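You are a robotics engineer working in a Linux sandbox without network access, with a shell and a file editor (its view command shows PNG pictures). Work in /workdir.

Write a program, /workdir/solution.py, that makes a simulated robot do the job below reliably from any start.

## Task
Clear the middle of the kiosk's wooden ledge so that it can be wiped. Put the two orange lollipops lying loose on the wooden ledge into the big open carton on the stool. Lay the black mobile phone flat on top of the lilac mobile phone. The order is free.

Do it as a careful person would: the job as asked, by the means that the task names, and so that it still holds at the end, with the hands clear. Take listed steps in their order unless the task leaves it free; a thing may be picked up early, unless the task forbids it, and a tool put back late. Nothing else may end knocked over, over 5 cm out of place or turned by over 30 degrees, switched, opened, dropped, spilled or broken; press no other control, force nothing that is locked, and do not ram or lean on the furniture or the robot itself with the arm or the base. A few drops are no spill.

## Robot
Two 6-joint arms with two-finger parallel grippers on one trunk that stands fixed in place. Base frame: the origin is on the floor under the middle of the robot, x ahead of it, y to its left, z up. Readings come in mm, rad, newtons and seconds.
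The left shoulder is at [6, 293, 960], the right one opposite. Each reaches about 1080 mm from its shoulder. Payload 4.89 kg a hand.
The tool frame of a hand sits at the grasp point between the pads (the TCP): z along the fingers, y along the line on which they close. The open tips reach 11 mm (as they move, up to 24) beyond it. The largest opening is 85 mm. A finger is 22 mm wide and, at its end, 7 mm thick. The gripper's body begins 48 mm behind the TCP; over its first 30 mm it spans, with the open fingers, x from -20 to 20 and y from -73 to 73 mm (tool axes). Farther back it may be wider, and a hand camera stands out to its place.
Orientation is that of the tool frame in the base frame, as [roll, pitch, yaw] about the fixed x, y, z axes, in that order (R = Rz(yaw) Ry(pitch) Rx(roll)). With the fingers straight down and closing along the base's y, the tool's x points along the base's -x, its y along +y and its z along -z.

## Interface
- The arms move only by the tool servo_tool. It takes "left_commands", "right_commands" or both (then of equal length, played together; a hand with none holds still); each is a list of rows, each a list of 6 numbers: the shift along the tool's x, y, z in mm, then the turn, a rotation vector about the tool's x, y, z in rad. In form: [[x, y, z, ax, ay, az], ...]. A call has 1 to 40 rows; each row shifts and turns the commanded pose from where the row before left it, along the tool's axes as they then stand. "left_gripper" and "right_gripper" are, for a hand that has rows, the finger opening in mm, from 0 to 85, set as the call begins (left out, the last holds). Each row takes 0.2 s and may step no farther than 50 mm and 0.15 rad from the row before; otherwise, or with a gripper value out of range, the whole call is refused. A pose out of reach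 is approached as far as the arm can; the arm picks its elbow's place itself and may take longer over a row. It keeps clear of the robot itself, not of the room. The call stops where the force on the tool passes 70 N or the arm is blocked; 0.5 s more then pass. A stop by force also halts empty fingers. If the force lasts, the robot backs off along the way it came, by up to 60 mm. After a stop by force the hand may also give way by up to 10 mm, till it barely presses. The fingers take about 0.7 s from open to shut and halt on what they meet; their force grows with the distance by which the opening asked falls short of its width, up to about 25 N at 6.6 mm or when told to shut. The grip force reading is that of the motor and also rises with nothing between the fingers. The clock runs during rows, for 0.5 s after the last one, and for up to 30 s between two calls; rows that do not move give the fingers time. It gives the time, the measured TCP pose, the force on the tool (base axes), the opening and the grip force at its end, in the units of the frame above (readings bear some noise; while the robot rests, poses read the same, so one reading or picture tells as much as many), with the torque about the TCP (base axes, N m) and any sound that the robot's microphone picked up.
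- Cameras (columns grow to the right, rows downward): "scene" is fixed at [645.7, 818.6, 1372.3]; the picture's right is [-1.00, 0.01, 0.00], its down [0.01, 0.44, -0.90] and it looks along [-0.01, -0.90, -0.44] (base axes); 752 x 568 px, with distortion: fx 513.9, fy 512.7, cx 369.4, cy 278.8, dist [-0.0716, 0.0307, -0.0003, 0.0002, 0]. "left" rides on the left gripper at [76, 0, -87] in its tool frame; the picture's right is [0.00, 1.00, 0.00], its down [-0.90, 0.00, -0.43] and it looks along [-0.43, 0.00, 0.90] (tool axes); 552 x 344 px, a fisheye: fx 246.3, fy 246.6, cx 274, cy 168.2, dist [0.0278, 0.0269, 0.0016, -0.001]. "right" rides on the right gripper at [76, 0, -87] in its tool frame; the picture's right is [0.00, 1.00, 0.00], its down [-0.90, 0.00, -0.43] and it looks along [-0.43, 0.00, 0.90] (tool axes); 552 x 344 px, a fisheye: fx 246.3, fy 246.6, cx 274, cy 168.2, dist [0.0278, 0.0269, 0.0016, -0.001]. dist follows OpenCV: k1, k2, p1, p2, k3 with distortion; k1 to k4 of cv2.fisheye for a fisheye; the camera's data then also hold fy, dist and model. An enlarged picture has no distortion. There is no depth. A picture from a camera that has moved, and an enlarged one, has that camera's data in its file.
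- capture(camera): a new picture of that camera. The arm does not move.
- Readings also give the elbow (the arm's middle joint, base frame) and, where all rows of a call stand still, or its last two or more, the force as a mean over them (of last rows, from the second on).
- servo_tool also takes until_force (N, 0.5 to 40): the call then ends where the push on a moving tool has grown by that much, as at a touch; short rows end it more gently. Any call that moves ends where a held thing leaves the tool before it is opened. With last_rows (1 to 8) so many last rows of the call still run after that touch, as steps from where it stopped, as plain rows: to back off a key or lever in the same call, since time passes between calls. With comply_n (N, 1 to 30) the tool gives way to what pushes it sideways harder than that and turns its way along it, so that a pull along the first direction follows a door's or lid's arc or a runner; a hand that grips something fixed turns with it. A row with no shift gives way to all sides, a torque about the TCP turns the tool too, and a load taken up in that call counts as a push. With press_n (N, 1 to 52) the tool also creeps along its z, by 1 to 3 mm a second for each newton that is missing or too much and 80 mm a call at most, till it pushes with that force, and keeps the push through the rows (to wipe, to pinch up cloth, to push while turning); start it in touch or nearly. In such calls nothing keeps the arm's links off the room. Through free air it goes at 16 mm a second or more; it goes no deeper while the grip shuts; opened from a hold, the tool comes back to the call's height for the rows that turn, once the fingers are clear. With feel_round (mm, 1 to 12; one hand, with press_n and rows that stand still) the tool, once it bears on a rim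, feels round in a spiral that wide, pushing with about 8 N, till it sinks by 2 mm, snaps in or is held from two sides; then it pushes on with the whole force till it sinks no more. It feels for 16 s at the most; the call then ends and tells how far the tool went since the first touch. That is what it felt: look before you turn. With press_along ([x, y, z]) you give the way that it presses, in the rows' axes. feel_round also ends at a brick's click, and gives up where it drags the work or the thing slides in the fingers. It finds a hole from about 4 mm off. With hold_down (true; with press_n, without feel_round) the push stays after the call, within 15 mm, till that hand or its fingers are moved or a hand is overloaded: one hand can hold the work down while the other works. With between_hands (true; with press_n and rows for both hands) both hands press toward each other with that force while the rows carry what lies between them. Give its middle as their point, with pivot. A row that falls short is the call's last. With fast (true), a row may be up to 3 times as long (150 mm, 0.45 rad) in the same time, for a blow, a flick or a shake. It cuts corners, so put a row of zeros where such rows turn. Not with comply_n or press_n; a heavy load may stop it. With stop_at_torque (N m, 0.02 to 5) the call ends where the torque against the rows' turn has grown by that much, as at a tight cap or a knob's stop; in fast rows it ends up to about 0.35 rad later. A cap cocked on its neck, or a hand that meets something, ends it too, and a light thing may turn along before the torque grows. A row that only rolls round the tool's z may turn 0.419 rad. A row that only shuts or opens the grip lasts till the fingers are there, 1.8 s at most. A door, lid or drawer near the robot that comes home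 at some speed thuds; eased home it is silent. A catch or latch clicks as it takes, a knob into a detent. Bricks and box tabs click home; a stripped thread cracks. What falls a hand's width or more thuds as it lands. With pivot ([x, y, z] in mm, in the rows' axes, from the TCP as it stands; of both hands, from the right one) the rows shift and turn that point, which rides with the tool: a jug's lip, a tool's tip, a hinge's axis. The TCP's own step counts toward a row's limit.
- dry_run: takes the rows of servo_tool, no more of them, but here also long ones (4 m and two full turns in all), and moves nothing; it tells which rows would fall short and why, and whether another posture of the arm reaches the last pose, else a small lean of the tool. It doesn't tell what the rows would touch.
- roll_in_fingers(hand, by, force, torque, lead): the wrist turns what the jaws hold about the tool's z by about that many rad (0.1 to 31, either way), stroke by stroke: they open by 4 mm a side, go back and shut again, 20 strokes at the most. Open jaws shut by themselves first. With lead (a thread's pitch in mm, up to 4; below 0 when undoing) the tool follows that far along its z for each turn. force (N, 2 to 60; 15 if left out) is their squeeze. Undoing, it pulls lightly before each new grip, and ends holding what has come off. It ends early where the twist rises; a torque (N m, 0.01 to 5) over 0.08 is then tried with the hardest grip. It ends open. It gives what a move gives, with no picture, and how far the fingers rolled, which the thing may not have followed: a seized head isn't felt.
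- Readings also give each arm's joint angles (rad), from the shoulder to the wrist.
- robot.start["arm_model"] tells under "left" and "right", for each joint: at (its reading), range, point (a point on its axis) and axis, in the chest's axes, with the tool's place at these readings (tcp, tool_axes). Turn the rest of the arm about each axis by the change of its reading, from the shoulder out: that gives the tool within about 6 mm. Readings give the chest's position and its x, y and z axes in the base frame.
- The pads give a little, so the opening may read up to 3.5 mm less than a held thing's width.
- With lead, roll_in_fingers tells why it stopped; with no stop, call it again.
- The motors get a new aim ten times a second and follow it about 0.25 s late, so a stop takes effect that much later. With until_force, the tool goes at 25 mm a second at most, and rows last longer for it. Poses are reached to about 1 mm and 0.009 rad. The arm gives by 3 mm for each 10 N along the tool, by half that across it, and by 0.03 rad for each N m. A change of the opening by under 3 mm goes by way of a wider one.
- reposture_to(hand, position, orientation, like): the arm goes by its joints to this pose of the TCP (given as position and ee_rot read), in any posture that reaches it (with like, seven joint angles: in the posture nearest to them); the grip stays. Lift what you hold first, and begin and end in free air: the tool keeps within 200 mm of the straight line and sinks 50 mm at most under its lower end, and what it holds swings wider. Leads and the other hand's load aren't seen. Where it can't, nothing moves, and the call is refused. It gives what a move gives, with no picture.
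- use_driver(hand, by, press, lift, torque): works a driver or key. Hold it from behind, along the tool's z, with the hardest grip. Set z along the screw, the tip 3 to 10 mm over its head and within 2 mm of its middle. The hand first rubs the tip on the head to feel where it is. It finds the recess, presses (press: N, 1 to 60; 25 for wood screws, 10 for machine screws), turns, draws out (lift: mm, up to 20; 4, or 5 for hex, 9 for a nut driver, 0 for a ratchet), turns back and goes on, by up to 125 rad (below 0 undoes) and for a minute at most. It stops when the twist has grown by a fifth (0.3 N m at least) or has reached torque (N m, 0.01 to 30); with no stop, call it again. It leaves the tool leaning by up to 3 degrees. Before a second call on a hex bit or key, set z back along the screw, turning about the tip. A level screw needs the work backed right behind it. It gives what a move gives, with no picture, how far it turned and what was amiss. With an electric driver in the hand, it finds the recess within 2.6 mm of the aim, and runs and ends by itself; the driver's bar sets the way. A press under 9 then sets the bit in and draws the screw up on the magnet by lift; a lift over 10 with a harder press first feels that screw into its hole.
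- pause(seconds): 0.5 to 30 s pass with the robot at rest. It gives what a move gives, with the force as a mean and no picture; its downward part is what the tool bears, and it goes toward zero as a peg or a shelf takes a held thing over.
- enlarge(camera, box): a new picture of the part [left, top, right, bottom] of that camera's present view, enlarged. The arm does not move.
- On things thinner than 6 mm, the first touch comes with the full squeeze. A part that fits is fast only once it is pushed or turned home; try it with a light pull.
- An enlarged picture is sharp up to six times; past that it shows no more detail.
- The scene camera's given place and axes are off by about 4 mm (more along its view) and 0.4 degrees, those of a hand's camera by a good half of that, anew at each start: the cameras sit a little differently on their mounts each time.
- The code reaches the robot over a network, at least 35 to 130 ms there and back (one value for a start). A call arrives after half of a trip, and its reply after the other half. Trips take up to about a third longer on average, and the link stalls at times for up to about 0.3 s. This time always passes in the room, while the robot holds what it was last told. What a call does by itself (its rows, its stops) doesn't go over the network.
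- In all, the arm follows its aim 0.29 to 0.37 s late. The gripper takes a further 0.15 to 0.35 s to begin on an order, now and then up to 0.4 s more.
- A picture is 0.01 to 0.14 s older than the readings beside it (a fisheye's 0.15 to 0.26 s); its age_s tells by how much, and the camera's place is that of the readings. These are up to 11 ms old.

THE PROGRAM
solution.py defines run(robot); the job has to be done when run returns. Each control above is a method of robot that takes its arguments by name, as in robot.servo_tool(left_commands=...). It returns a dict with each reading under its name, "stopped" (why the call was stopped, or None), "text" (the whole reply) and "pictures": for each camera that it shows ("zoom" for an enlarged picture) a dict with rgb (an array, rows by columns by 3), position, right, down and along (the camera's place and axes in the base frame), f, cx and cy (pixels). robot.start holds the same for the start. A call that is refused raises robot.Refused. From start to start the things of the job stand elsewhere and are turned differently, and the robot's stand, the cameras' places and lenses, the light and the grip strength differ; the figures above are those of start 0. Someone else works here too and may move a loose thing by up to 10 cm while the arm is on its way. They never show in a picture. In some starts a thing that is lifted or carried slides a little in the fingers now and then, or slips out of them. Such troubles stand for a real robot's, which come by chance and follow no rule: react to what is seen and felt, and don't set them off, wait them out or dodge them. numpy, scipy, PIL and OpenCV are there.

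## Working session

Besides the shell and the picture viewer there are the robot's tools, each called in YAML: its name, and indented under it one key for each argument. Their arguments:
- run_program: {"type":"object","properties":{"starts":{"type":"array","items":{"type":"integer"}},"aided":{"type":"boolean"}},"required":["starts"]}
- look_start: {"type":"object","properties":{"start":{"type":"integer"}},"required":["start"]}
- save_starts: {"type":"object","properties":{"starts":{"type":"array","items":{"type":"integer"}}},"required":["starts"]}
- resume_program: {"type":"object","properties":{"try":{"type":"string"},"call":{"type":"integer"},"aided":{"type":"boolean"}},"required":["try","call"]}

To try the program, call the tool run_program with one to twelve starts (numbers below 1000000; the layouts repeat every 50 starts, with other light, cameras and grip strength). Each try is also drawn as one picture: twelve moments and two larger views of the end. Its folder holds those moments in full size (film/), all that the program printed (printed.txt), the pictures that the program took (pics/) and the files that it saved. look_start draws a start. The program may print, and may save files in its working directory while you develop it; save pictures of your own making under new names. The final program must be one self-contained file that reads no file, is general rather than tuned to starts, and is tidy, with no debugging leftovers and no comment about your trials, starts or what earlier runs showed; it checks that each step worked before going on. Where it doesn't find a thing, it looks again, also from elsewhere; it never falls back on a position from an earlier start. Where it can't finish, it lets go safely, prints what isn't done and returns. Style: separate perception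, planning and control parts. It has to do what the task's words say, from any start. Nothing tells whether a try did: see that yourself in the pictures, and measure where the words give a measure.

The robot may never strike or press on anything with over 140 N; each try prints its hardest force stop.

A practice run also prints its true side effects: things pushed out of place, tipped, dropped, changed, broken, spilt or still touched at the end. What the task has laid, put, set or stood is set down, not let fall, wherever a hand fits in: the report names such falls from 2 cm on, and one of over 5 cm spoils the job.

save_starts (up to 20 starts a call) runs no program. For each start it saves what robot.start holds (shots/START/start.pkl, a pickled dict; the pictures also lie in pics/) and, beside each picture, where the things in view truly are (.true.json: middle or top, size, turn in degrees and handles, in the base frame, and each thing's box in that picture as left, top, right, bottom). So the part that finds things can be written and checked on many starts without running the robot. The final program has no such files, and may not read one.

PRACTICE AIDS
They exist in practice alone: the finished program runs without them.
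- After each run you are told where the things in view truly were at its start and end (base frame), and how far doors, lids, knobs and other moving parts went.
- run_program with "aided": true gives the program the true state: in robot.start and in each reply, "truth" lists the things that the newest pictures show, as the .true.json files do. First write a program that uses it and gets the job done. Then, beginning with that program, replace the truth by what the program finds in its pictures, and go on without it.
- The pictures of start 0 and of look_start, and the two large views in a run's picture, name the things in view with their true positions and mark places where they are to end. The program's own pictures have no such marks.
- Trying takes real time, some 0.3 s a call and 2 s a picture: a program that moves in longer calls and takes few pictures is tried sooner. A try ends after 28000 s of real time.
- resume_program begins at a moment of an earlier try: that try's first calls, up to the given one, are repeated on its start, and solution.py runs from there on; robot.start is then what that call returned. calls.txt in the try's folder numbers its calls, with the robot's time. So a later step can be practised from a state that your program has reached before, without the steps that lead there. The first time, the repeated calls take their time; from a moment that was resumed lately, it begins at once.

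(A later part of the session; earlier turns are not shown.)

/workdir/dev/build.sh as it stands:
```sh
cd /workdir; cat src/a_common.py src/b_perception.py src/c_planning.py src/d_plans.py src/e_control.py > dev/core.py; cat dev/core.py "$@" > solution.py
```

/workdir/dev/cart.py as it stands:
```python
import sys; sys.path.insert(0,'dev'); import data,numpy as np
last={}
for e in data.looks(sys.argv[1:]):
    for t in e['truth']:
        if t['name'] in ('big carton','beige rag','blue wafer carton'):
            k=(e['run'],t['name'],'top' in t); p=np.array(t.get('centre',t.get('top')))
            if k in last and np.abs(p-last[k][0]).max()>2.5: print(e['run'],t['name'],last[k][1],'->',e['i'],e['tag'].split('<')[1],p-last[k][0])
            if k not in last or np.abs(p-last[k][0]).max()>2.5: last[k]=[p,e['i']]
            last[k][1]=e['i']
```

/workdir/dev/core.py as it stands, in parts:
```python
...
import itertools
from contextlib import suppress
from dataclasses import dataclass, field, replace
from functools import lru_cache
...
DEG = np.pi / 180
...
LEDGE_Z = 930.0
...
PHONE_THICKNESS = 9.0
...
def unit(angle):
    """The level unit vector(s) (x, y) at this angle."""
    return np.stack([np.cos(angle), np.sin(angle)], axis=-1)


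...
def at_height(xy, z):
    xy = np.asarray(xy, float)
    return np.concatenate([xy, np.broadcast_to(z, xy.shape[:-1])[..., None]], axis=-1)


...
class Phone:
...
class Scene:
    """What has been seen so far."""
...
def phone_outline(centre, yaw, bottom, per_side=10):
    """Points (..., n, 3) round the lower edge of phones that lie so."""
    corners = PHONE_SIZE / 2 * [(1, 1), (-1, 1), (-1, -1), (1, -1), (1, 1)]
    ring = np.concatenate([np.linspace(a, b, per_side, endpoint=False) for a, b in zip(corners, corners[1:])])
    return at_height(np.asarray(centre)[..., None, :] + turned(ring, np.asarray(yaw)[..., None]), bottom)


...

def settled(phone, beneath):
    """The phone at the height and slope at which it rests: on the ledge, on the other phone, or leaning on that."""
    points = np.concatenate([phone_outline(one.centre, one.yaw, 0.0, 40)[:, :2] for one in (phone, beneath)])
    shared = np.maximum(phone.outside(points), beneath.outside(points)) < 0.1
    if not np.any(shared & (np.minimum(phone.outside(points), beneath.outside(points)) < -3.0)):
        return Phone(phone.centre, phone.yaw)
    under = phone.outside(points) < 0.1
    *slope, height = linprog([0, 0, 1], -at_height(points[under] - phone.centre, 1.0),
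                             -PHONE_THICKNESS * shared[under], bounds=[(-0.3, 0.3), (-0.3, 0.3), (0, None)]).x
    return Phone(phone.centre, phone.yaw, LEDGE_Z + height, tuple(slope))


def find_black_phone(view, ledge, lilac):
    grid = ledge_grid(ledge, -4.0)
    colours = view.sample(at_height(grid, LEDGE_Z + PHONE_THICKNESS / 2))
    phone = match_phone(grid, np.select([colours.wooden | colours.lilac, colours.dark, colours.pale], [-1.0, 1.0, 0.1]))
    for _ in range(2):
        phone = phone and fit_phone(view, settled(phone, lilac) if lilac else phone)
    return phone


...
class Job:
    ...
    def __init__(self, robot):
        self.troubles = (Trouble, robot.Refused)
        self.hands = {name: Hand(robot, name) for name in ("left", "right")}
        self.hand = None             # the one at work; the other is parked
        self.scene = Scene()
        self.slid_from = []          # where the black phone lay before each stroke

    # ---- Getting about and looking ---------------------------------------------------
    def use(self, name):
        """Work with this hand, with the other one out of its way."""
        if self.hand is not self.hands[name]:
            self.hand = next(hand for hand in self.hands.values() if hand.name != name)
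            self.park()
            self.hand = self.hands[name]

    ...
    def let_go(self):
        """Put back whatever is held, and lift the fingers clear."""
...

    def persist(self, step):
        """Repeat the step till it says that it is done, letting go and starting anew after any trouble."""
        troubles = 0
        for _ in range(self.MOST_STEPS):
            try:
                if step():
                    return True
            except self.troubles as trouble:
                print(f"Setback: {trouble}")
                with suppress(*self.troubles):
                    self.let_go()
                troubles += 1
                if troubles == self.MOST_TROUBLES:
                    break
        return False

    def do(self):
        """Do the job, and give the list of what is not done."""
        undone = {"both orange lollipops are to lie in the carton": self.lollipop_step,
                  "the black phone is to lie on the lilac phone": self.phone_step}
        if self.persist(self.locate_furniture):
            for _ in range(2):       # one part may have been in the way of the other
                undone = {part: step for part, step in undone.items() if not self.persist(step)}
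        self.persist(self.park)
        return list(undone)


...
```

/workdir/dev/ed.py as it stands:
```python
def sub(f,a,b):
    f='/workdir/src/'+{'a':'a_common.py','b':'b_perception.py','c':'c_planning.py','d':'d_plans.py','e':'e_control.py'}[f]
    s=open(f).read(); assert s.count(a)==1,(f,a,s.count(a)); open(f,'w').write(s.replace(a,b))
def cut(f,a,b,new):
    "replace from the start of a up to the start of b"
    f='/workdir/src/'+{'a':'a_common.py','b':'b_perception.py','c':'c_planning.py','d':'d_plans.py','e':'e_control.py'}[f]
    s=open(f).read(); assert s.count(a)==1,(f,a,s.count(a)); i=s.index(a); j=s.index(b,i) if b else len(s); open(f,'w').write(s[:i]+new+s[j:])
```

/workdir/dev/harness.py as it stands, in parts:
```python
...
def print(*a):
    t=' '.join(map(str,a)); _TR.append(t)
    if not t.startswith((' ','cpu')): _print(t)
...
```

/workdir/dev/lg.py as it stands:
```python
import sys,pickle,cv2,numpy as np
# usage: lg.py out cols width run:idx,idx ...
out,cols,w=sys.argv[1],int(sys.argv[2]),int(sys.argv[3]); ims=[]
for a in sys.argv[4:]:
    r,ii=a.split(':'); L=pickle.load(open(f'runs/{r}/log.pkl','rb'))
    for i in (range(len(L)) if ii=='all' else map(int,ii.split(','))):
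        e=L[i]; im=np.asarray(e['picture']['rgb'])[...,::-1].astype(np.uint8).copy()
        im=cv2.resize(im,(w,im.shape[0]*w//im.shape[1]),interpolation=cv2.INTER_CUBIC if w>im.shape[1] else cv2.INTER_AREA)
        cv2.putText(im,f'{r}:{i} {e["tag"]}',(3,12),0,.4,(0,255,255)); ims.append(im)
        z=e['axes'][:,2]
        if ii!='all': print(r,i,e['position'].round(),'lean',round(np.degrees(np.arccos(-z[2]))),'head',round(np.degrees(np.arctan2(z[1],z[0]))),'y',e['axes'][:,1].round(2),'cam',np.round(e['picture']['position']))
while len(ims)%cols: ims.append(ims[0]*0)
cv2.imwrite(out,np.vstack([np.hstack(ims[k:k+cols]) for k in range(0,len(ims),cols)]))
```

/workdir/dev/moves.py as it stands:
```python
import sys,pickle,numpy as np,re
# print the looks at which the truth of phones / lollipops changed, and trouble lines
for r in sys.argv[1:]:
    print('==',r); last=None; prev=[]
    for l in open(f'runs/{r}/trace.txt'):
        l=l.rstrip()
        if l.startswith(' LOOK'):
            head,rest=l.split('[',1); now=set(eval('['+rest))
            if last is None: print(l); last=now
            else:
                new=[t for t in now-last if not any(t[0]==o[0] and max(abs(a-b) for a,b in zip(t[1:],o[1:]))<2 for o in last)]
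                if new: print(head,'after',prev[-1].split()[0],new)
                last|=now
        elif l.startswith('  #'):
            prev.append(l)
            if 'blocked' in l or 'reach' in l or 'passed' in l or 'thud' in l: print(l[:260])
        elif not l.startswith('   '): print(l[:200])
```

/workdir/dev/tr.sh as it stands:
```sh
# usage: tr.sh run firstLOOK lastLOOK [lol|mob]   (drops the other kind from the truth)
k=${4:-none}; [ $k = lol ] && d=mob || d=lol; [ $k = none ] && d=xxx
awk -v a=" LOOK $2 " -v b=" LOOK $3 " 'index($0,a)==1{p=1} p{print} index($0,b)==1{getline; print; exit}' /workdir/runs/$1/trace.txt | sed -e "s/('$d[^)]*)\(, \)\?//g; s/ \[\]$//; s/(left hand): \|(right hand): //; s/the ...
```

View /workdir/dev/a.jpg

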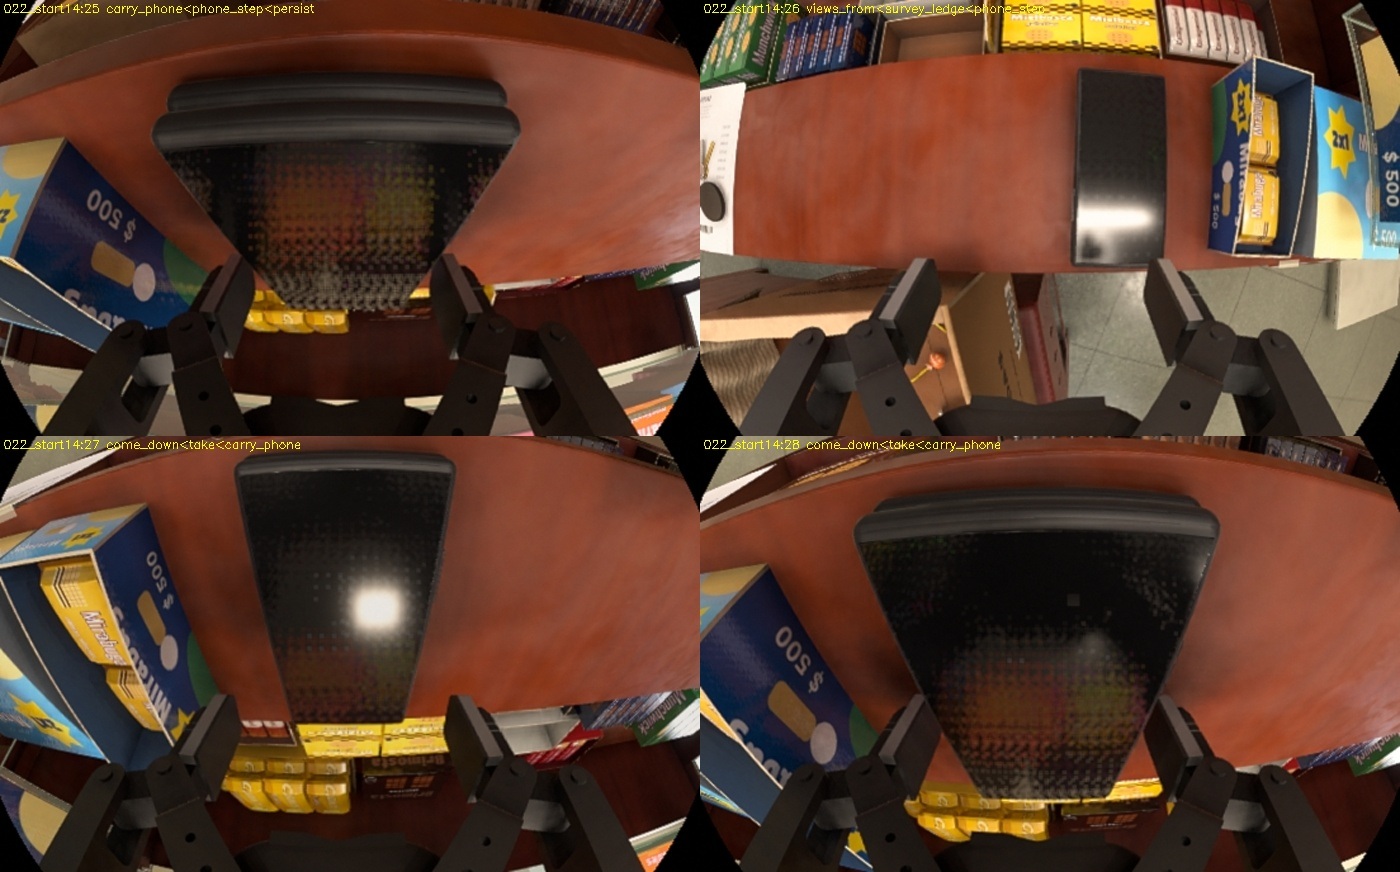

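```bash
cd /workdir && cat dev/data.py && python - <<'E'
import sys; sys.path.insert(0,'dev')
from ed import *
cut('b','def settled(phone, beneath):','def find_black_phone','''def settled(phone, beneath):
    """The phone at the height and slope at which it rests: on the ledge, on the other phone, or leaning on that."""
    points = np.concatenate([phone_outline(one.centre, one.yaw, 0.0, 40)[:, :2] for one in (phone, beneath)]
                            + [phone.centre[None]])
    outside = np.stack([phone.outside(points), beneath.outside(points)])
    under, shared = outside[0] < 0.1, outside.max(axis=0) < 0.1
    if not np.any(shared & (outside.min(axis=0) < -3.0)):
        return Phone(phone.centre, phone.yaw)
    *slope, height = linprog([0, 0, 1], -at_height(points[under] - phone.centre, 1.0),
                             -PHONE_THICKNESS * shared[under], bounds=[(-0.3, 0.3), (-0.3, 0.3), (0, None)]).x
    return Phone(phone.centre, phone.yaw, LEDGE_Z + height, tuple(slope))


''')
E
sh dev/build.sh dev/harness.py; cat > dev/t17.py <<'E'
exec(open('dev/core.py').read())
rng=np.random.default_rng(0); L=Phone(np.array([900.,-200]),0.1)
bad=0
for k in range(3000):
    s=rng.choice([0.0,0.3,1,3,10]); p=Phone(L.centre+rng.normal(0,1,2)*s,L.yaw+rng.normal(0,1)*s*DEG*rng.choice([0,1,5]))
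    q=settled(p,L)
    if L.outside(p.centre)<-1 and (abs(q.bottom-939)>.01 or np.abs(q.slope).max()>1e-3): bad+=1; print(p,q)
print(bad)
for d in (20,36,39,50,70,73,80): print(d,settled(Phone(L.centre+d*unit(L.yaw+np.pi/2),L.yaw),L))
E
python dev/t17.py | tail -12
```

```text
import pickle,glob,json,re,numpy as np
def offset(s):
    t=json.load(open(f'/workdir/shots/{s%50}/pics/000_scene.true.json'))['things']
    return np.array(t[1]['top'][:2])-[634,36]
def looks(pats):
    for pat in pats:
        for f in sorted(glob.glob(f'/workdir/runs/{pat}/log.pkl')):
            s=int(re.search(r'start(\d+)',f)[1])
            for i,e in enumerate(pickle.load(open(f,'rb'))):
                e.update(start=s,i=i,run=f.split('/')[-2],off=offset(s)); yield e

_C={}
def view(e,G):
    k=(e['run'],e.get('hand') or ('left' if e['position'][1]-e['off'][1]>-100 and not any(w in e['tag'] for w in ('phone',)) or 'lolli' in e['tag'] else 'right'))
    if 'camera_offset' in e: _C[k]=e['camera_offset']
    if k not in _C:
        st=pickle.load(open(f"/workdir/shots/{e['start']}/start.pkl",'rb')); n=k[1]
        _C[k]=G['measure_camera_offset'](st['pictures'][n],G['Pose'](np.array(st[n+'_position']),G['Rotation'].from_euler('xyz',st[n+'_ee_rot']).as_matrix()),85.)
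    return G['View'](e['picture'],G['Pose'](e['position'],e['axes']),e['opening'],_C[k])
0
20 Phone(centre=array([ 898.00333167, -180.09991669]), yaw=0.1, bottom=np.float64(939.0), slope=(np.float64(-0.0), np.float64(-0.0)))
36 Phone(centre=array([ 896.405997  , -164.17985005]), yaw=0.1, bottom=np.float64(939.0), slope=(np.float64(-0.0), np.float64(-0.0)))
39 Phone(centre=array([ 896.10649675, -161.19483755]), yaw=0.1, bottom=np.float64(938.6538461538462), slope=(np.float64(0.02303848076465254), np.float64(-0.22961634583339055)))
50 Phone(centre=array([ 895.00832917, -150.24979174]), yaw=0.1, bottom=np.float64(936.75), slope=(np.float64(0.017970014996428422), np.float64(-0.1791007497500446)))
70 Phone(centre=array([ 893.01166083, -130.34970843]), yaw=0.1, bottom=np.float64(934.8214285714286), slope=(np.float64(0.012835724997448863), np.float64(-0.12792910696431767)))
73 Phone(centre=array([ 892.71216058, -127.36469593]), yaw=0.1, bottom=930.0, slope=(0.0, 0.0))
80 Phone(centre=array([ 892.01332667, -120.39966678]), yaw=0.1, bottom=930.0, slope=(0.0, 0.0))
```

```bash
cd /workdir && python - <<'E'
import sys; sys.path.insert(0,'dev')
from ed import *
sub('e','''        self.hand = None             # the one at work; the other is parked
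        self.scene = Scene()
        self.slid_from = []          # where the black phone lay before each stroke
''','''        self.hand = self.hands["right"]      # the one at work
        self.scene = Scene()
        self.slid_from = []                  # where the black phone lay before each stroke
''')
sub('e','''            self.hand = next(hand for hand in self.hands.values() if hand.name != name)
''','')
cut('e','    def persist(self, step):','    def do(self):','''    def persist(self, step):
        """Repeat the step, each time with an empty hand, till it says that it is done or has failed too often."""
        troubles = 0
        for _ in range(self.MOST_STEPS):
            try:
                self.let_go()
                if step():
                    return True
            except self.troubles as trouble:
                print(f"Setback: {trouble}")
                troubles += 1
                if troubles == self.MOST_TROUBLES:
                    break
        return False

''')
sub('a','from contextlib import suppress\n','')
E
grep -n suppress src/*; sh dev/build.sh dev/harness.py; python -c "import solution"
```

```text
(no output)
```

run_program:
  starts: [14,0,2,3,4,5,7,17,18,19]
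  aided: true

```text
start 14: the program ran to its end; ended at 239 s after 118 calls; force stops 0; side effects: none; picture: runs/023_start14/film.png
truly, at the start (base frame, mm): lollipop middle [984.0, 191.0, 939.0], turned -15.0 degrees; big carton top [684.0, 86.0, 684.0], turned -80.0 degrees; lollipop middle [965.0, 147.0, 939.0], turned -30.0 degrees; mobile phone middle [1028.0, 59.0, 934.0], turned 90.0 degrees; mobile phone middle [987.0, -171.0, 934.0], turned -93.0 degrees; beige rag middle [752.0, 279.0, 923.0], its own corners [[676.0, 315.0, 807.0], [665.0, 233.0, 904.0], [824.0, 249.0, 879.0], [839.0, 299.0, 844.0]], 24% lying open
truly, at the end (base frame, mm): mobile phone middle [986.0, -169.0, 943.0], turned 87.0 degrees; mobile phone middle [987.0, -171.0, 934.0], turned -93.0 degrees; beige rag middle [752.0, 279.0, 923.0], its own corners [[676.0, 315.0, 807.0], [665.0, 233.0, 904.0], [824.0, 249.0, 879.0], [839.0, 299.0, 844.0]], 24% lying open
truly, parts that move: brass door key turns from -35 (shut) to 100 (open) degrees: -0 at the start, -0 to -0 on the way, -0 at the end; steel door key turns from -35 (shut) to 100 (open) degrees: 0 at the start, 0 to 0 on the way, 0 at the end
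Done: the middle of the ledge is clear.

start 0: the program ran to its end; ended at 214 s after 102 calls; force stops 0; side effects: none; picture: runs/023_start0/film.png
truly, at the start (base frame, mm): lollipop middle [934.0, 141.0, 939.0], turned -15.0 degrees; big carton top [634.0, 36.0, 684.0], turned -80.0 degrees; lollipop middle [915.0, 98.0, 939.0], turned -30.0 degrees; mobile phone middle [949.0, -109.0, 934.0], turned 110.0 degrees; mobile phone middle [945.0, -245.0, 934.0], turned -90.0 degrees
truly, at the end (base frame, mm): mobile phone middle [945.0, -245.0, 943.0], turned 90.0 degrees; mobile phone middle [945.0, -245.0, 934.0], turned -90.0 degrees; wrapped bonbon middle [896.0, -456.0, 1305.0], turned 90.0 degrees; wrapped bonbon middle [896.0, -439.0, 1192.0], turned -95.0 degrees; lollipop middle [937.0, 413.0, 1251.0], turned 3.0 degrees; lollipop middle [931.0, 421.0, 1238.0], turned -35.0 degrees; wrapped bonbon middle [903.0, -480.0, 1283.0], turned -54.0 degrees; wrapped bonbon middle [894.0, -519.0, 1279.0], turned -90.0 degrees; wrapped bonbon middle [898.0, -490.0, 1193.0], turned -87.0 degrees; wrapped bonbon middle [900.0, -476.0, 1166.0], turned 101.0 degrees; wrapped bonbon middle [915.0, -445.0, 1283.0], turned 0.0 degrees; beige rag middle [702.0, 229.0, 923.0], its own corners [[626.0, 265.0, 807.0], [615.0, 183.0, 904.0], [774.0, 199.0, 879.0], [790.0, 249.0, 844.0]], 24% lying open; wrapped bonbon middle [911.0, -429.0, 1166.0], turned 179.0 degrees; lollipop middle [929.0, 402.0, 1145.0], turned 16.0 degrees; lollipop middle [956.0, 414.0, 1224.0], turned 25.0 degrees; lollipop middle [935.0, 435.0, 1124.0], turned 22.0 degrees
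truly, parts that move: brass door key turns from -35 (shut) to 100 (open) degrees: -0 at the start, -0 to -0 on the way, -0 at the end; steel door key turns from -35 (shut) to 100 (open) degrees: 0 at the start, 0 to 0 on the way, 0 at the end
Done: the middle of the ledge is clear.

start 2: the program ran to its end; ended at 238 s after 115 calls; force stops 0; side effects: none; picture: runs/023_start2/film.png
truly, at the start (base frame, mm): lollipop middle [934.0, 141.0, 939.0], turned -15.0 degrees; big carton top [634.0, 36.0, 684.0], turned -80.0 degrees; lollipop middle [915.0, 97.0, 939.0], turned -30.0 degrees; mobile phone middle [910.0, -66.0, 934.0], turned -166.0 degrees; mobile phone middle [945.0, -245.0, 934.0], turned -90.0 degrees
truly, at the end (base frame, mm): mobile phone middle [946.0, -245.0, 943.0], turned 88.0 degrees; mobile phone middle [945.0, -245.0, 934.0], turned -90.0 degrees; wrapped bonbon middle [896.0, -456.0, 1305.0], turned 90.0 degrees; lollipop middle [937.0, 413.0, 1251.0], turned 3.0 degrees; lollipop middle [931.0, 420.0, 1238.0], turned -35.0 degrees; wrapped bonbon middle [903.0, -480.0, 1283.0], turned -54.0 degrees; wrapped bonbon middle [894.0, -519.0, 1279.0], turned -90.0 degrees; beige rag middle [702.0, 229.0, 923.0], its own corners [[626.0, 265.0, 807.0], [616.0, 183.0, 904.0], [774.0, 198.0, 879.0], [790.0, 249.0, 844.0]], 24% lying open; lollipop middle [939.0, 498.0, 1237.0], turned 0.0 degrees; wrapped bonbon middle [911.0, -429.0, 1166.0], turned 179.0 degrees; lollipop middle [932.0, 531.0, 1263.0], turned 18.0 degrees; lollipop middle [929.0, 402.0, 1145.0], turned 16.0 degrees; lollipop middle [957.0, 414.0, 1224.0], turned 25.0 degrees; lollipop middle [935.0, 435.0, 1124.0], turned 22.0 degrees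; wrapped bonbon middle [906.0, -540.0, 1195.0], turned -61.0 degrees; wrapped bonbon middle [909.0, -552.0, 1276.0], turned -129.0 degrees
truly, parts that move: brass door key turns from -35 (shut) to 100 (open) degrees: -0 at the start, -0 to -0 on the way, -0 at the end; steel door key turns from -35 (shut) to 100 (open) degrees: 0 at the start, 0 to 0 on the way, 0 at the end
Done: the middle of the ledge is clear.

start 3: the program ran to its end; ended at 231 s after 116 calls; force stops 0; side effects: none; picture: runs/023_start3/film.png
truly, at the start (base frame, mm): lollipop middle [934.0, 191.0, 939.0], turned -15.0 degrees; big carton top [634.0, 86.0, 684.0], turned -80.0 degrees; lollipop middle [915.0, 147.0, 939.0], turned -30.0 degrees; mobile phone middle [932.0, -5.0, 934.0], turned 26.0 degrees; mobile phone middle [945.0, -195.0, 934.0], turned -90.0 degrees; beige rag middle [702.0, 279.0, 923.0], its own corners [[626.0, 315.0, 807.0], [615.0, 233.0, 904.0], [774.0, 249.0, 879.0], [789.0, 299.0, 844.0]], 24% lying open; big carton middle [543.0, 94.0, 836.0], turned -80.0 degrees
truly, at the end (base frame, mm): mobile phone middle [947.0, -186.0, 943.0], turned 89.0 degrees; mobile phone middle [945.0, -195.0, 934.0], turned -90.0 degrees; wrapped bonbon middle [896.0, -406.0, 1305.0], turned 90.0 degrees; wrapped bonbon middle [894.0, -469.0, 1279.0], turned -90.0 degrees; wrapped bonbon middle [896.0, -389.0, 1192.0], turned -95.0 degrees; beige rag middle [702.0, 279.0, 923.0], its own corners [[626.0, 315.0, 807.0], [615.0, 233.0, 904.0], [774.0, 249.0, 879.0], [790.0, 299.0, 844.0]], 24% lying open; wrapped bonbon middle [903.0, -430.0, 1283.0], turned -54.0 degrees; wrapped bonbon middle [898.0, -440.0, 1193.0], turned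 -87.0 degrees; wrapped bonbon middle [900.0, -427.0, 1166.0], turned 101.0 degrees; lollipop middle [937.0, 463.0, 1251.0], turned 3.0 degrees; wrapped bonbon middle [915.0, -395.0, 1283.0], turned 0.0 degrees; lollipop middle [931.0, 470.0, 1238.0], turned -35.0 degrees; wrapped bonbon middle [911.0, -379.0, 1166.0], turned 179.0 degrees; wrapped bonbon middle [918.0, -472.0, 1301.0], turned -132.0 degrees; wrapped bonbon middle [911.0, -514.0, 1299.0], turned 4.0 degrees; lollipop middle [929.0, 452.0, 1145.0], turned 16.0 degrees
truly, parts that move: brass door key turns from -35 (shut) to 100 (open) degrees: -0 at the start, -0 to -0 on the way, -0 at the end; steel door key turns from -35 (shut) to 100 (open) degrees: 0 at the start, 0 to 0 on the way, 0 at the end
Done: the middle of the ledge is clear.

start 4: the program ran to its end; ended at 243 s after 117 calls; force stops 0; side effects: none; picture: runs/023_start4/film.png
truly, at the start (base frame, mm): lollipop middle [984.0, 191.0, 939.0], turned -15.0 degrees; big carton top [684.0, 86.0, 684.0], turned -80.0 degrees; lollipop middle [965.0, 147.0, 939.0], turned -30.0 degrees; mobile phone middle [1001.0, 1.0, 934.0], turned -4.0 degrees; mobile phone middle [995.0, -195.0, 934.0], turned -90.0 degrees; beige rag middle [752.0, 279.0, 923.0], its own corners [[676.0, 315.0, 807.0], [665.0, 233.0, 904.0], [824.0, 249.0, 879.0], [839.0, 299.0, 844.0]], 24% lying open
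truly, at the end (base frame, mm): lollipop middle [663.0, 99.0, 694.0], turned 127.0 degrees; mobile phone middle [994.0, -188.0, 943.0], turned -90.0 degrees; mobile phone middle [995.0, -195.0, 934.0], turned -90.0 degrees; beige rag middle [752.0, 279.0, 923.0], its own corners [[676.0, 315.0, 807.0], [665.0, 233.0, 904.0], [824.0, 249.0, 879.0], [839.0, 299.0, 844.0]], 24% lying open
truly, parts that move: brass door key turns from -35 (shut) to 100 (open) degrees: -0 at the start, -0 to -0 on the way, -0 at the end; steel door key turns from -35 (shut) to 100 (open) degrees: 0 at the start, 0 to 0 on the way, 0 at the end
Done: the middle of the ledge is clear.

start 5: the program ran to its end; ended at 226 s after 107 calls; force stops 0; side effects: none; picture: runs/023_start5/film.png
truly, at the start (base frame, mm): lollipop middle [884.0, 141.0, 939.0], turned -15.0 degrees; big carton top [584.0, 36.0, 684.0], turned -80.0 degrees; lollipop middle [865.0, 97.0, 939.0], turned -30.0 degrees; mobile phone middle [918.0, -103.0, 934.0], turned 175.0 degrees; mobile phone middle [895.0, -245.0, 934.0], turned -90.0 degrees; beige rag middle [652.0, 229.0, 923.0], its own corners [[576.0, 265.0, 807.0], [565.0, 183.0, 904.0], [724.0, 199.0, 879.0], [739.0, 249.0, 844.0]], 24% lying open
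truly, at the end (base frame, mm): lollipop middle [625.0, -7.0, 694.0], turned -42.0 degrees; mobile phone middle [894.0, -245.0, 943.0], turned 90.0 degrees; mobile phone middle [895.0, -245.0, 934.0], turned -90.0 degrees; wrapped bonbon middle [846.0, -456.0, 1305.0], turned 90.0 degrees; wrapped bonbon middle [846.0, -439.0, 1192.0], turned -95.0 degrees; lollipop middle [887.0, 413.0, 1251.0], turned 3.0 degrees; lollipop middle [881.0, 420.0, 1238.0], turned -35.0 degrees; wrapped bonbon middle [853.0, -480.0, 1283.0], turned -54.0 degrees; wrapped bonbon middle [844.0, -519.0, 1279.0], turned -90.0 degrees; wrapped bonbon middle [848.0, -490.0, 1193.0], turned -87.0 degrees; wrapped bonbon middle [865.0, -445.0, 1283.0], turned 0.0 degrees; wrapped bonbon middle [850.0, -477.0, 1166.0], turned 101.0 degrees; wrapped bonbon middle [861.0, -429.0, 1166.0], turned 179.0 degrees; lollipop middle [889.0, 498.0, 1237.0], turned 0.0 degrees; lollipop middle [879.0, 402.0, 1145.0], turned 16.0 degrees; lollipop middle [907.0, 414.0, 1224.0], turned 25.0 degrees
truly, parts that move: brass door key turns from -35 (shut) to 100 (open) degrees: -0 at the start, -0 to -0 on the way, -0 at the end; steel door key turns from -35 (shut) to 100 (open) degrees: 0 at the start, 0 to 0 on the way, 0 at the end
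Setback: the thing is no longer where it was seen
Done: the middle of the ledge is clear.

start 7: the program ran to its end; ended at 230 s after 115 calls; force stops 0; side effects: none; picture: runs/023_start7/film.png
truly, at the start (base frame, mm): lollipop middle [934.0, 191.0, 939.0], turned -15.0 degrees; big carton top [634.0, 86.0, 684.0], turned -80.0 degrees; lollipop middle [915.0, 148.0, 939.0], turned -30.0 degrees; mobile phone middle [963.0, -43.0, 934.0], turned -159.0 degrees; mobile phone middle [945.0, -195.0, 934.0], turned -90.0 degrees
truly, at the end (base frame, mm): lollipop middle [668.0, 110.0, 694.0], turned 25.0 degrees; mobile phone middle [946.0, -185.0, 943.0], turned -90.0 degrees; mobile phone middle [945.0, -195.0, 934.0], turned -90.0 degrees; wrapped bonbon middle [896.0, -406.0, 1305.0], turned 90.0 degrees; wrapped bonbon middle [894.0, -469.0, 1279.0], turned -90.0 degrees; wrapped bonbon middle [896.0, -389.0, 1192.0], turned -95.0 degrees; beige rag middle [702.0, 279.0, 923.0], its own corners [[626.0, 315.0, 807.0], [615.0, 233.0, 904.0], [774.0, 249.0, 879.0], [789.0, 300.0, 844.0]], 24% lying open; wrapped bonbon middle [903.0, -430.0, 1283.0], turned -54.0 degrees; wrapped bonbon middle [898.0, -440.0, 1193.0], turned -87.0 degrees; lollipop middle [937.0, 463.0, 1251.0], turned 3.0 degrees; wrapped bonbon middle [900.0, -426.0, 1166.0], turned 101.0 degrees; wrapped bonbon middle [915.0, -395.0, 1283.0], turned 0.0 degrees; lollipop middle [931.0, 471.0, 1238.0], turned -35.0 degrees; wrapped bonbon middle [911.0, -379.0, 1166.0], turned 179.0 degrees; wrapped bonbon middle [918.0, -472.0, 1301.0], turned -132.0 degrees; lollipop middle [929.0, 452.0, 1145.0], turned 16.0 degrees
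truly, parts that move: brass door key turns from -35 (shut) to 100 (open) degrees: -0 at the start, -0 to -0 on the way, -0 at the end; steel door key turns from -35 (shut) to 100 (open) degrees: 0 at the start, 0 to 0 on the way, 0 at the end
Done: the middle of the ledge is clear.

start 17: the program ran to its end; ended at 218 s after 113 calls; force stops 0; side effects: none; picture: runs/023_start17/film.png
truly, at the start (base frame, mm): lollipop middle [934.0, 141.0, 939.0], turned -15.0 degrees; big carton top [634.0, 36.0, 684.0], turned -80.0 degrees; lollipop middle [915.0, 98.0, 939.0], turned -30.0 degrees; mobile phone middle [948.0, -81.0, 934.0], turned -83.0 degrees; mobile phone middle [945.0, -245.0, 934.0], turned -90.0 degrees
truly, at the end (base frame, mm): mobile phone middle [946.0, -244.0, 943.0], turned -94.0 degrees; mobile phone middle [945.0, -245.0, 934.0], turned -90.0 degrees; wrapped bonbon middle [896.0, -456.0, 1305.0], turned 90.0 degrees; wrapped bonbon middle [896.0, -439.0, 1192.0], turned -95.0 degrees; lollipop middle [937.0, 413.0, 1251.0], turned 3.0 degrees; lollipop middle [931.0, 421.0, 1238.0], turned -35.0 degrees; wrapped bonbon middle [903.0, -480.0, 1283.0], turned -54.0 degrees; wrapped bonbon middle [894.0, -519.0, 1279.0], turned -90.0 degrees; wrapped bonbon middle [898.0, -490.0, 1193.0], turned -87.0 degrees; wrapped bonbon middle [915.0, -445.0, 1283.0], turned 0.0 degrees; wrapped bonbon middle [900.0, -476.0, 1166.0], turned 101.0 degrees; beige rag middle [703.0, 228.0, 923.0], its own corners [[627.0, 265.0, 807.0], [616.0, 183.0, 904.0], [774.0, 198.0, 879.0], [790.0, 248.0, 844.0]], 24% lying open; wrapped bonbon middle [911.0, -429.0, 1166.0], turned 179.0 degrees; lollipop middle [939.0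, 498.0, 1237.0], turned 0.0 degrees; lollipop middle [932.0, 531.0, 1263.0], turned 18.0 degrees; lollipop middle [929.0, 402.0, 1145.0], turned 16.0 degrees
truly, parts that move: brass door key turns from -35 (shut) to 100 (open) degrees: -0 at the start, -0 to -0 on the way, -0 at the end; steel door key turns from -35 (shut) to 100 (open) degrees: 0 at the start, 0 to 0 on the way, 0 at the end
Setback: the thing is no longer where it was seen
Done: the middle of the ledge is clear.

start 18: the program ran to its end; ended at 212 s after 102 calls; force stops 0; side effects: none; picture: runs/023_start18/film.png
truly, at the start (base frame, mm): lollipop middle [934.0, 141.0, 939.0], turned -15.0 degrees; big carton top [634.0, 36.0, 684.0], turned -80.0 degrees; lollipop middle [915.0, 98.0, 939.0], turned -30.0 degrees; mobile phone middle [933.0, -45.0, 934.0], turned -15.0 degrees; mobile phone middle [945.0, -245.0, 934.0], turned -90.0 degrees; beige rag middle [702.0, 229.0, 923.0], its own corners [[626.0, 265.0, 807.0], [615.0, 183.0, 904.0], [774.0, 199.0, 879.0], [789.0, 250.0, 844.0]], 24% lying open
truly, at the end (base frame, mm): mobile phone middle [946.0, -245.0, 943.0], turned -92.0 degrees; mobile phone middle [945.0, -245.0, 934.0], turned -90.0 degrees; wrapped bonbon middle [896.0, -456.0, 1305.0], turned 90.0 degrees; wrapped bonbon middle [896.0, -439.0, 1192.0], turned -95.0 degrees; lollipop middle [937.0, 413.0, 1251.0], turned 3.0 degrees; lollipop middle [931.0, 421.0, 1238.0], turned -35.0 degrees; wrapped bonbon middle [903.0, -480.0, 1283.0], turned -54.0 degrees; wrapped bonbon middle [894.0, -519.0, 1279.0], turned -90.0 degrees; wrapped bonbon middle [898.0, -490.0, 1193.0], turned -87.0 degrees; wrapped bonbon middle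 [915.0, -445.0, 1283.0], turned 0.0 degrees; wrapped bonbon middle [900.0, -476.0, 1166.0], turned 101.0 degrees; beige rag middle [702.0, 229.0, 923.0], its own corners [[626.0, 265.0, 807.0], [615.0, 183.0, 904.0], [774.0, 199.0, 879.0], [789.0, 250.0, 844.0]], 24% lying open; wrapped bonbon middle [911.0, -429.0, 1166.0], turned 179.0 degrees; lollipop middle [932.0, 531.0, 1263.0], turned 18.0 degrees; lollipop middle [929.0, 402.0, 1145.0], turned 16.0 degrees; lollipop middle [935.0, 435.0, 1124.0], turned 22.0 degrees
truly, parts that move: brass door key turns from -35 (shut) to 100 (open) degrees: -0 at the start, -0 to -0 on the way, -0 at the end; steel door key turns from -35 (shut) to 100 (open) degrees: 0 at the start, 0 to 0 on the way, 0 at the end
Done: the middle of the ledge is clear.

start 19: the program ran to its end; ended at 300 s after 154 calls; force stops 0; side effects: none; picture: runs/023_start19/film.png
truly, at the start (base frame, mm): lollipop middle [884.0, 141.0, 939.0], turned -15.0 degrees; big carton top [584.0, 36.0, 684.0], turned -80.0 degrees; lollipop middle [865.0, 97.0, 939.0], turned -30.0 degrees; mobile phone middle [892.0, -70.0, 934.0], turned 114.0 degrees; mobile phone middle [895.0, -245.0, 934.0], turned -90.0 degrees; beige rag middle [652.0, 229.0, 923.0], its own corners [[576.0, 265.0, 807.0], [565.0, 183.0, 904.0], [724.0, 199.0, 879.0], [739.0, 249.0, 844.0]], 24% lying open; lollipop middle [887.0, 413.0, 1251.0], turned 3.0 degrees; lollipop middle [879.0, 402.0, 1145.0], turned 16.0 degrees; lollipop middle [881.0, 420.0, 1238.0], turned -35.0 degrees; lollipop middle [907.0, 414.0, 1224.0], turned 25.0 degrees; lollipop middle [885.0, 435.0, 1124.0], turned 22.0 degrees; lollipop middle [873.0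, 418.0, 1255.0], turned 138.0 degrees; lollipop middle [889.0, 498.0, 1237.0], turned 0.0 degrees; lollipop middle [927.0, 427.0, 1238.0], turned -8.0 degrees; lollipop middle [885.0, 412.0, 1239.0], turned 152.0 degrees; lollipop middle [879.0, 501.0, 1114.0], turned 48.0 degrees
truly, at the end (base frame, mm): mobile phone middle [896.0, -245.0, 943.0], turned 90.0 degrees; mobile phone middle [895.0, -245.0, 934.0], turned -90.0 degrees; wrapped bonbon middle [846.0, -456.0, 1305.0], turned 90.0 degrees; wrapped bonbon middle [846.0, -439.0, 1192.0], turned -95.0 degrees; lollipop middle [887.0, 413.0, 1251.0], turned 3.0 degrees; lollipop middle [881.0, 420.0, 1238.0], turned -35.0 degrees; wrapped bonbon middle [853.0, -480.0, 1283.0], turned -54.0 degrees; wrapped bonbon middle [848.0, -490.0, 1193.0], turned -87.0 degrees; wrapped bonbon middle [865.0, -445.0, 1283.0], turned 0.0 degrees; wrapped bonbon middle [850.0, -477.0, 1166.0], turned 101.0 degrees; wrapped bonbon middle [861.0, -429.0, 1166.0], turned 179.0 degrees; lollipop middle [879.0, 402.0, 1145.0], turned 16.0 degrees; lollipop middle [907.0, 414.0, 1224.0], turned 25.0 degrees; lollipop middle [885.0, 435.0, 1124.0], turned 22.0 degrees; wrapped bonbon middle [856.0, -540.0, 1195.0], turned -61.0 degrees; wrapped bonbon middle [883.0, -448.0, 1189.0], turned 157.0 degrees
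truly, parts that move: brass door key turns from -35 (shut) to 100 (open) degrees: -0 at the start, -0 to -0 on the way, -0 at the end; steel door key turns from -35 (shut) to 100 (open) degrees: 0 at the start, 0 to 0 on the way, 0 at the end
Setback: the fingers did not close on the thing
Setback: the fingers did not close on the thing
Done: the middle of the ledge is clear.
```

```bash
cd /workdir; python dev/moves.py 023_start5 023_start17 023_start19 | cut -c1-200 | grep -v "lay_lolli\|survey_carton"; python dev/cart.py '023_*'; grep -n -B12 "did not close" runs/023_start19/trace.txt | cut -c1-200 | head -40
```

```text
== 023_start5
 LOOK 0 views_from<locate_furniture<persist [('lol', 884, 141, 939, -15, 8), ('lol', 865, 97, 939, -30, 8), ('mob', 918, -103, 934, 175, 0), ('mob', 895, -245, 934, -90, 0)]
 LOOK 15 come_down<slide_phone<phone_step  after #74 [('mob', 887, -25, 934, 175, 0)]
Setback: the thing is no longer where it was seen
 LOOK 20 carry_phone<phone_step<persist  after #93 [('mob', 895, -244, 959, 90, 0)]
 LOOK 21 carry_phone<phone_step<persist  after #96 [('mob', 894, -245, 944, 90, 0)]
Done: the middle of the ledge is clear.
cpu 13.487303958
== 023_start17
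 LOOK 0 views_from<locate_furniture<persist [('lol', 934, 141, 939, -15, 8), ('lol', 915, 98, 939, -30, 8), ('mob', 948, -81, 934, -83, 0), ('mob', 945, -245, 934, -90, 0)]
 LOOK 16 come_down<slide_phone<phone_step  after #79 [('mob', 962, -23, 934, -82, 0)]
Setback: the thing is no longer where it was seen
 LOOK 21 carry_phone<phone_step<persist  after #99 [('mob', 945, -247, 960, -94, 0)]
 LOOK 22 carry_phone<phone_step<persist  after #102 [('mob', 945, -244, 944, -94, 0)]
Done: the middle of the ledge is clear.
cpu 12.635855798
== 023_start19
 LOOK 0 views_from<locate_furniture<persist [('lol', 884, 141, 939, -15, 8), ('lol', 865, 97, 939, -30, 8), ('mob', 892, -70, 934, 114, 0), ('mob', 895, -245, 934, -90, 0)]
Setback: the fingers did not close on the thing
Setback: the fingers did not close on the thing
 LOOK 25 views_from<survey_ledge<phone_step  after #124 [('mob', 903, -82, 934, 125, 0)]
 LOOK 29 carry_phone<phone_step<persist  after #140 [('mob', 896, -245, 955, 90, 0)]
 LOOK 30 carry_phone<phone_step<persist  after #143 [('mob', 896, -245, 944, 90, 0)]
Done: the middle of the ledge is clear.
cpu 16.064475616
16-    find_black_phone (892,-69,23.5,930)
17-  #14 t29.1 left rows22 {} [862.5, 98.1, 1003.9] w 85.3 gf 0.1 F [0.2, 0.3, -0.5]  []
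18-  #15 t30.9 left rows1 {'left_gripper': 20.0} [862.5, 98, 1004.1] w 19.5 gf 0.0 F [0.7, 0.6, 0.1]  []
19- LOOK 4 come_down<take<take_lollipop [('lol', 884, 141, 939, -15, 8), ('lol', 865, 97, 939, -30, 8), ('mob', 892, -70, 934, 114, 0), ('mob', 895, -245, 934, -90, 0)]
20-    shows_lollipop True
21-  #18 t33.2 left rows2 {} [862.9, 98.8, 991.4] w 19.5 gf 0.0 F [0.5, 0.9, -0.3]  []
22-  #19 t37.4 left rows17 {'until_force': 4.0} [862.5, 99.4, 954.1] w 19.5 gf 0.0 F [-0.1, -0.1, 0.6] row 17 (left hand): the force on the tool changed by as muc []
23- LOOK 5 come_down<take<take_lollipop [('lol', 884, 141, 939, -15, 8), ('lol', 865, 97, 939, -30, 8), ('mob', 892, -70, 934, 114, 0), ('mob', 895, -245, 934, -90, 0)]
24-    shows_lollipop True
25-  #22 t39.8 left rows1 {} [862.6, 99.4, 954.3] w 19.5 gf 0.1 F [0.5, -0.5, 0.3]  []
26-  #23 t41.1 left rows1 {'left_gripper': 0.0} [862.6, 99.4, 954.3] w 10.3 gf 31.7 F [-0.2, -0.3, 0.1]  []
27-  #25 t43.6 left rows1 {'left_gripper': 20.0} [862.6, 99.4, 954.3] w 19.9 gf 0.2 F [-0.4, 0.1, 0.2]  []
28:Setback: the fingers did not close on the thing
--
39-    find_black_phone (892,-69,23.5,930)
40-  #34 t64.0 left rows22 {} [861, 100.2, 1003.8] w 85.2 gf 0.1 F [-0.3, -0.2, 0.0]  []
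41-  #35 t65.9 left rows1 {'left_gripper': 20.0} [861.1, 100.1, 1003.7] w 19.7 gf 0.1 F [-0.3, 0.7, -1.0]  []
42- LOOK 8 come_down<take<take_lollipop [('lol', 884, 141, 939, -15, 8), ('lol', 865, 98, 939, -30, 8), ('mob', 892, -70, 934, 114, 0), ('mob', 895, -245, 934, -90, 0)]
43-    shows_lollipop True
44-  #38 t68.3 left rows2 {} [862.3, 99.8, 991.6] w 19.7 gf 0.1 F [-0.5, 0.4, 0.3]  []
45-  #39 t72.4 left rows17 {'until_force': 4.0} [862.2, 100.3, 954.1] w 19.7 gf 0.0 F [-0.2, -0.3, 0.1] row 17 (left hand): the force on the tool changed by as muc []
46- LOOK 9 come_down<take<take_lollipop [('lol', 884, 141, 939, -15, 8), ('lol', 865, 98, 939, -30, 8), ('mob', 892, -70, 934, 114, 0), ('mob', 895, -245, 934, -90, 0)]
47-    shows_lollipop True
48-  #42 t74.6 left rows1 {} [862.1, 99.7, 955.2] w 19.7 gf 0.1 F [-0.9, -0.8, 0.9]  []
49-  #43 t75.9 left rows1 {'left_gripper': 0.0} [862.3, 99.5, 955.0] w 10.8 gf 32.4 F [0.5, 0, 0.3]  []
50-  #45 t78.8 left rows1 {'left_gripper': 20.0} [862.3, 99.5, 955.0] w 19.6 gf 0.1 F [-0.8, 0.3, 0.6]  []
51:Setback: the fingers did not close on the thing
```

```bash
cd /workdir && python dev/lg.py dev/a.jpg 2 700 023_start19:4,5,13 023_start5:5; grep -h "left_gripper': 0.0" runs/02[23]_*/trace.txt | awk '{print $7,$8,$9,$10,$11,$12,$13}' | paste - - | head -20; sh dev/tr.sh 023_start19 13 14 lol
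```

```text
023_start19 4 [ 862.   98. 1004.] lean 0 head -14 y [0.5  0.86 0.  ] cam [ 797.  136. 1091.]
023_start19 5 [862.  99. 954.] lean 0 head -14 y [0.5  0.86 0.  ] cam [ 796.  138. 1041.]
023_start19 13 [863. 100. 954.] lean 0 head -120 y [ 0.5   0.87 -0.  ] cam [ 797.  138. 1041.]
023_start5 5 [864.  98. 954.] lean 0 head -121 y [ 0.51  0.86 -0.  ] cam [ 799.  136. 1041.]
[946.8, 206.8, 962.6] w 29.0 gf 26.3	[933.3, 165.5, 955.8] w 28.4 gf 26.5
[947, 155.3, 962.3] w 29.0 gf 32.5	[934.2, 115, 956.1] w 28.5 gf 32.6
[945.9, 155.9, 961.8] w 29.6 gf 25.9	[932.9, 116.7, 955.8] w 28.6 gf 26.0
[912, 99.9, 955.8] w 4.0 gf 20.3	[899.4, 149.6, 954.9] w 29.3 gf 24.7
[945.7, 207.1, 962.9] w 29.1 gf 27.0	[933.5, 165.2, 955.7] w 28.3 gf 27.0
[911.1, 100.9, 955.7] w 4.2 gf 31.3	[901.1, 151.6, 955.2] w 29.1 gf 36.0
[911.8, 102, 955.7] w 4.4 gf 19.8	[900.5, 150.5, 954.6] w 29.2 gf 24.4
[862.6, 99.4, 954.3] w 10.3 gf 31.7	[862.3, 99.5, 955.0] w 10.8 gf 32.4
[862.7, 99.8, 955.3] w 3.8 gf 27.8	[849.3, 150.5, 953.9] w 29.2 gf 31.7
[910.8, 99.6, 955.8] w 4.0 gf 37.7	[899.8, 148.5, 954.5] w 28.8 gf 42.9
[910.7, 150.9, 955.7] w 4.2 gf 26.2	[899.8, 201.2, 954.9] w 28.8 gf 31.1
[945.7, 207.2, 962.4] w 29.1 gf 34.6	[933.4, 166, 955.2] w 28.4 gf 34.2
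[863.8, 98, 954.2] w 3.3 gf 21.5	[851.7, 149.1, 954.5] w 28.8 gf 25.9
[911.2, 150.8, 955.7] w 3.9 gf 35.2	[900.7, 199.8, 953.8] w 29.2 gf 39.6
 LOOK 13 come_down<take<take_lollipop [(lol, 884, 141, 939, -15, 8), (lol, 865, 98, 939, -30, 8), ]
    shows_lollipop True
  #62 t109.9 left rows1 {} [862.8, 99.9, 955.3] w 19.9 gf 0.1 F [-0.7, 0.1, -0.6] 
  #63 t111.5 left rows1 {left_gripper: 0.0} [862.7, 99.8, 955.3] w 3.8 gf 27.8 F [-0.3, -0.3, 0.0] 
  #65 t116.5 left rows13 {} [617.2, -11.2, 1060.0] w 3.6 gf 27.4 F [-1.4, 0.3, -0.6] 
 LOOK 14 lay_lollipop<lollipop_step [(lol, 884, 141, 939, -15, 8), (lol, 620, -8, 1047, -39, 18), ]
    carton_has_moved False
```

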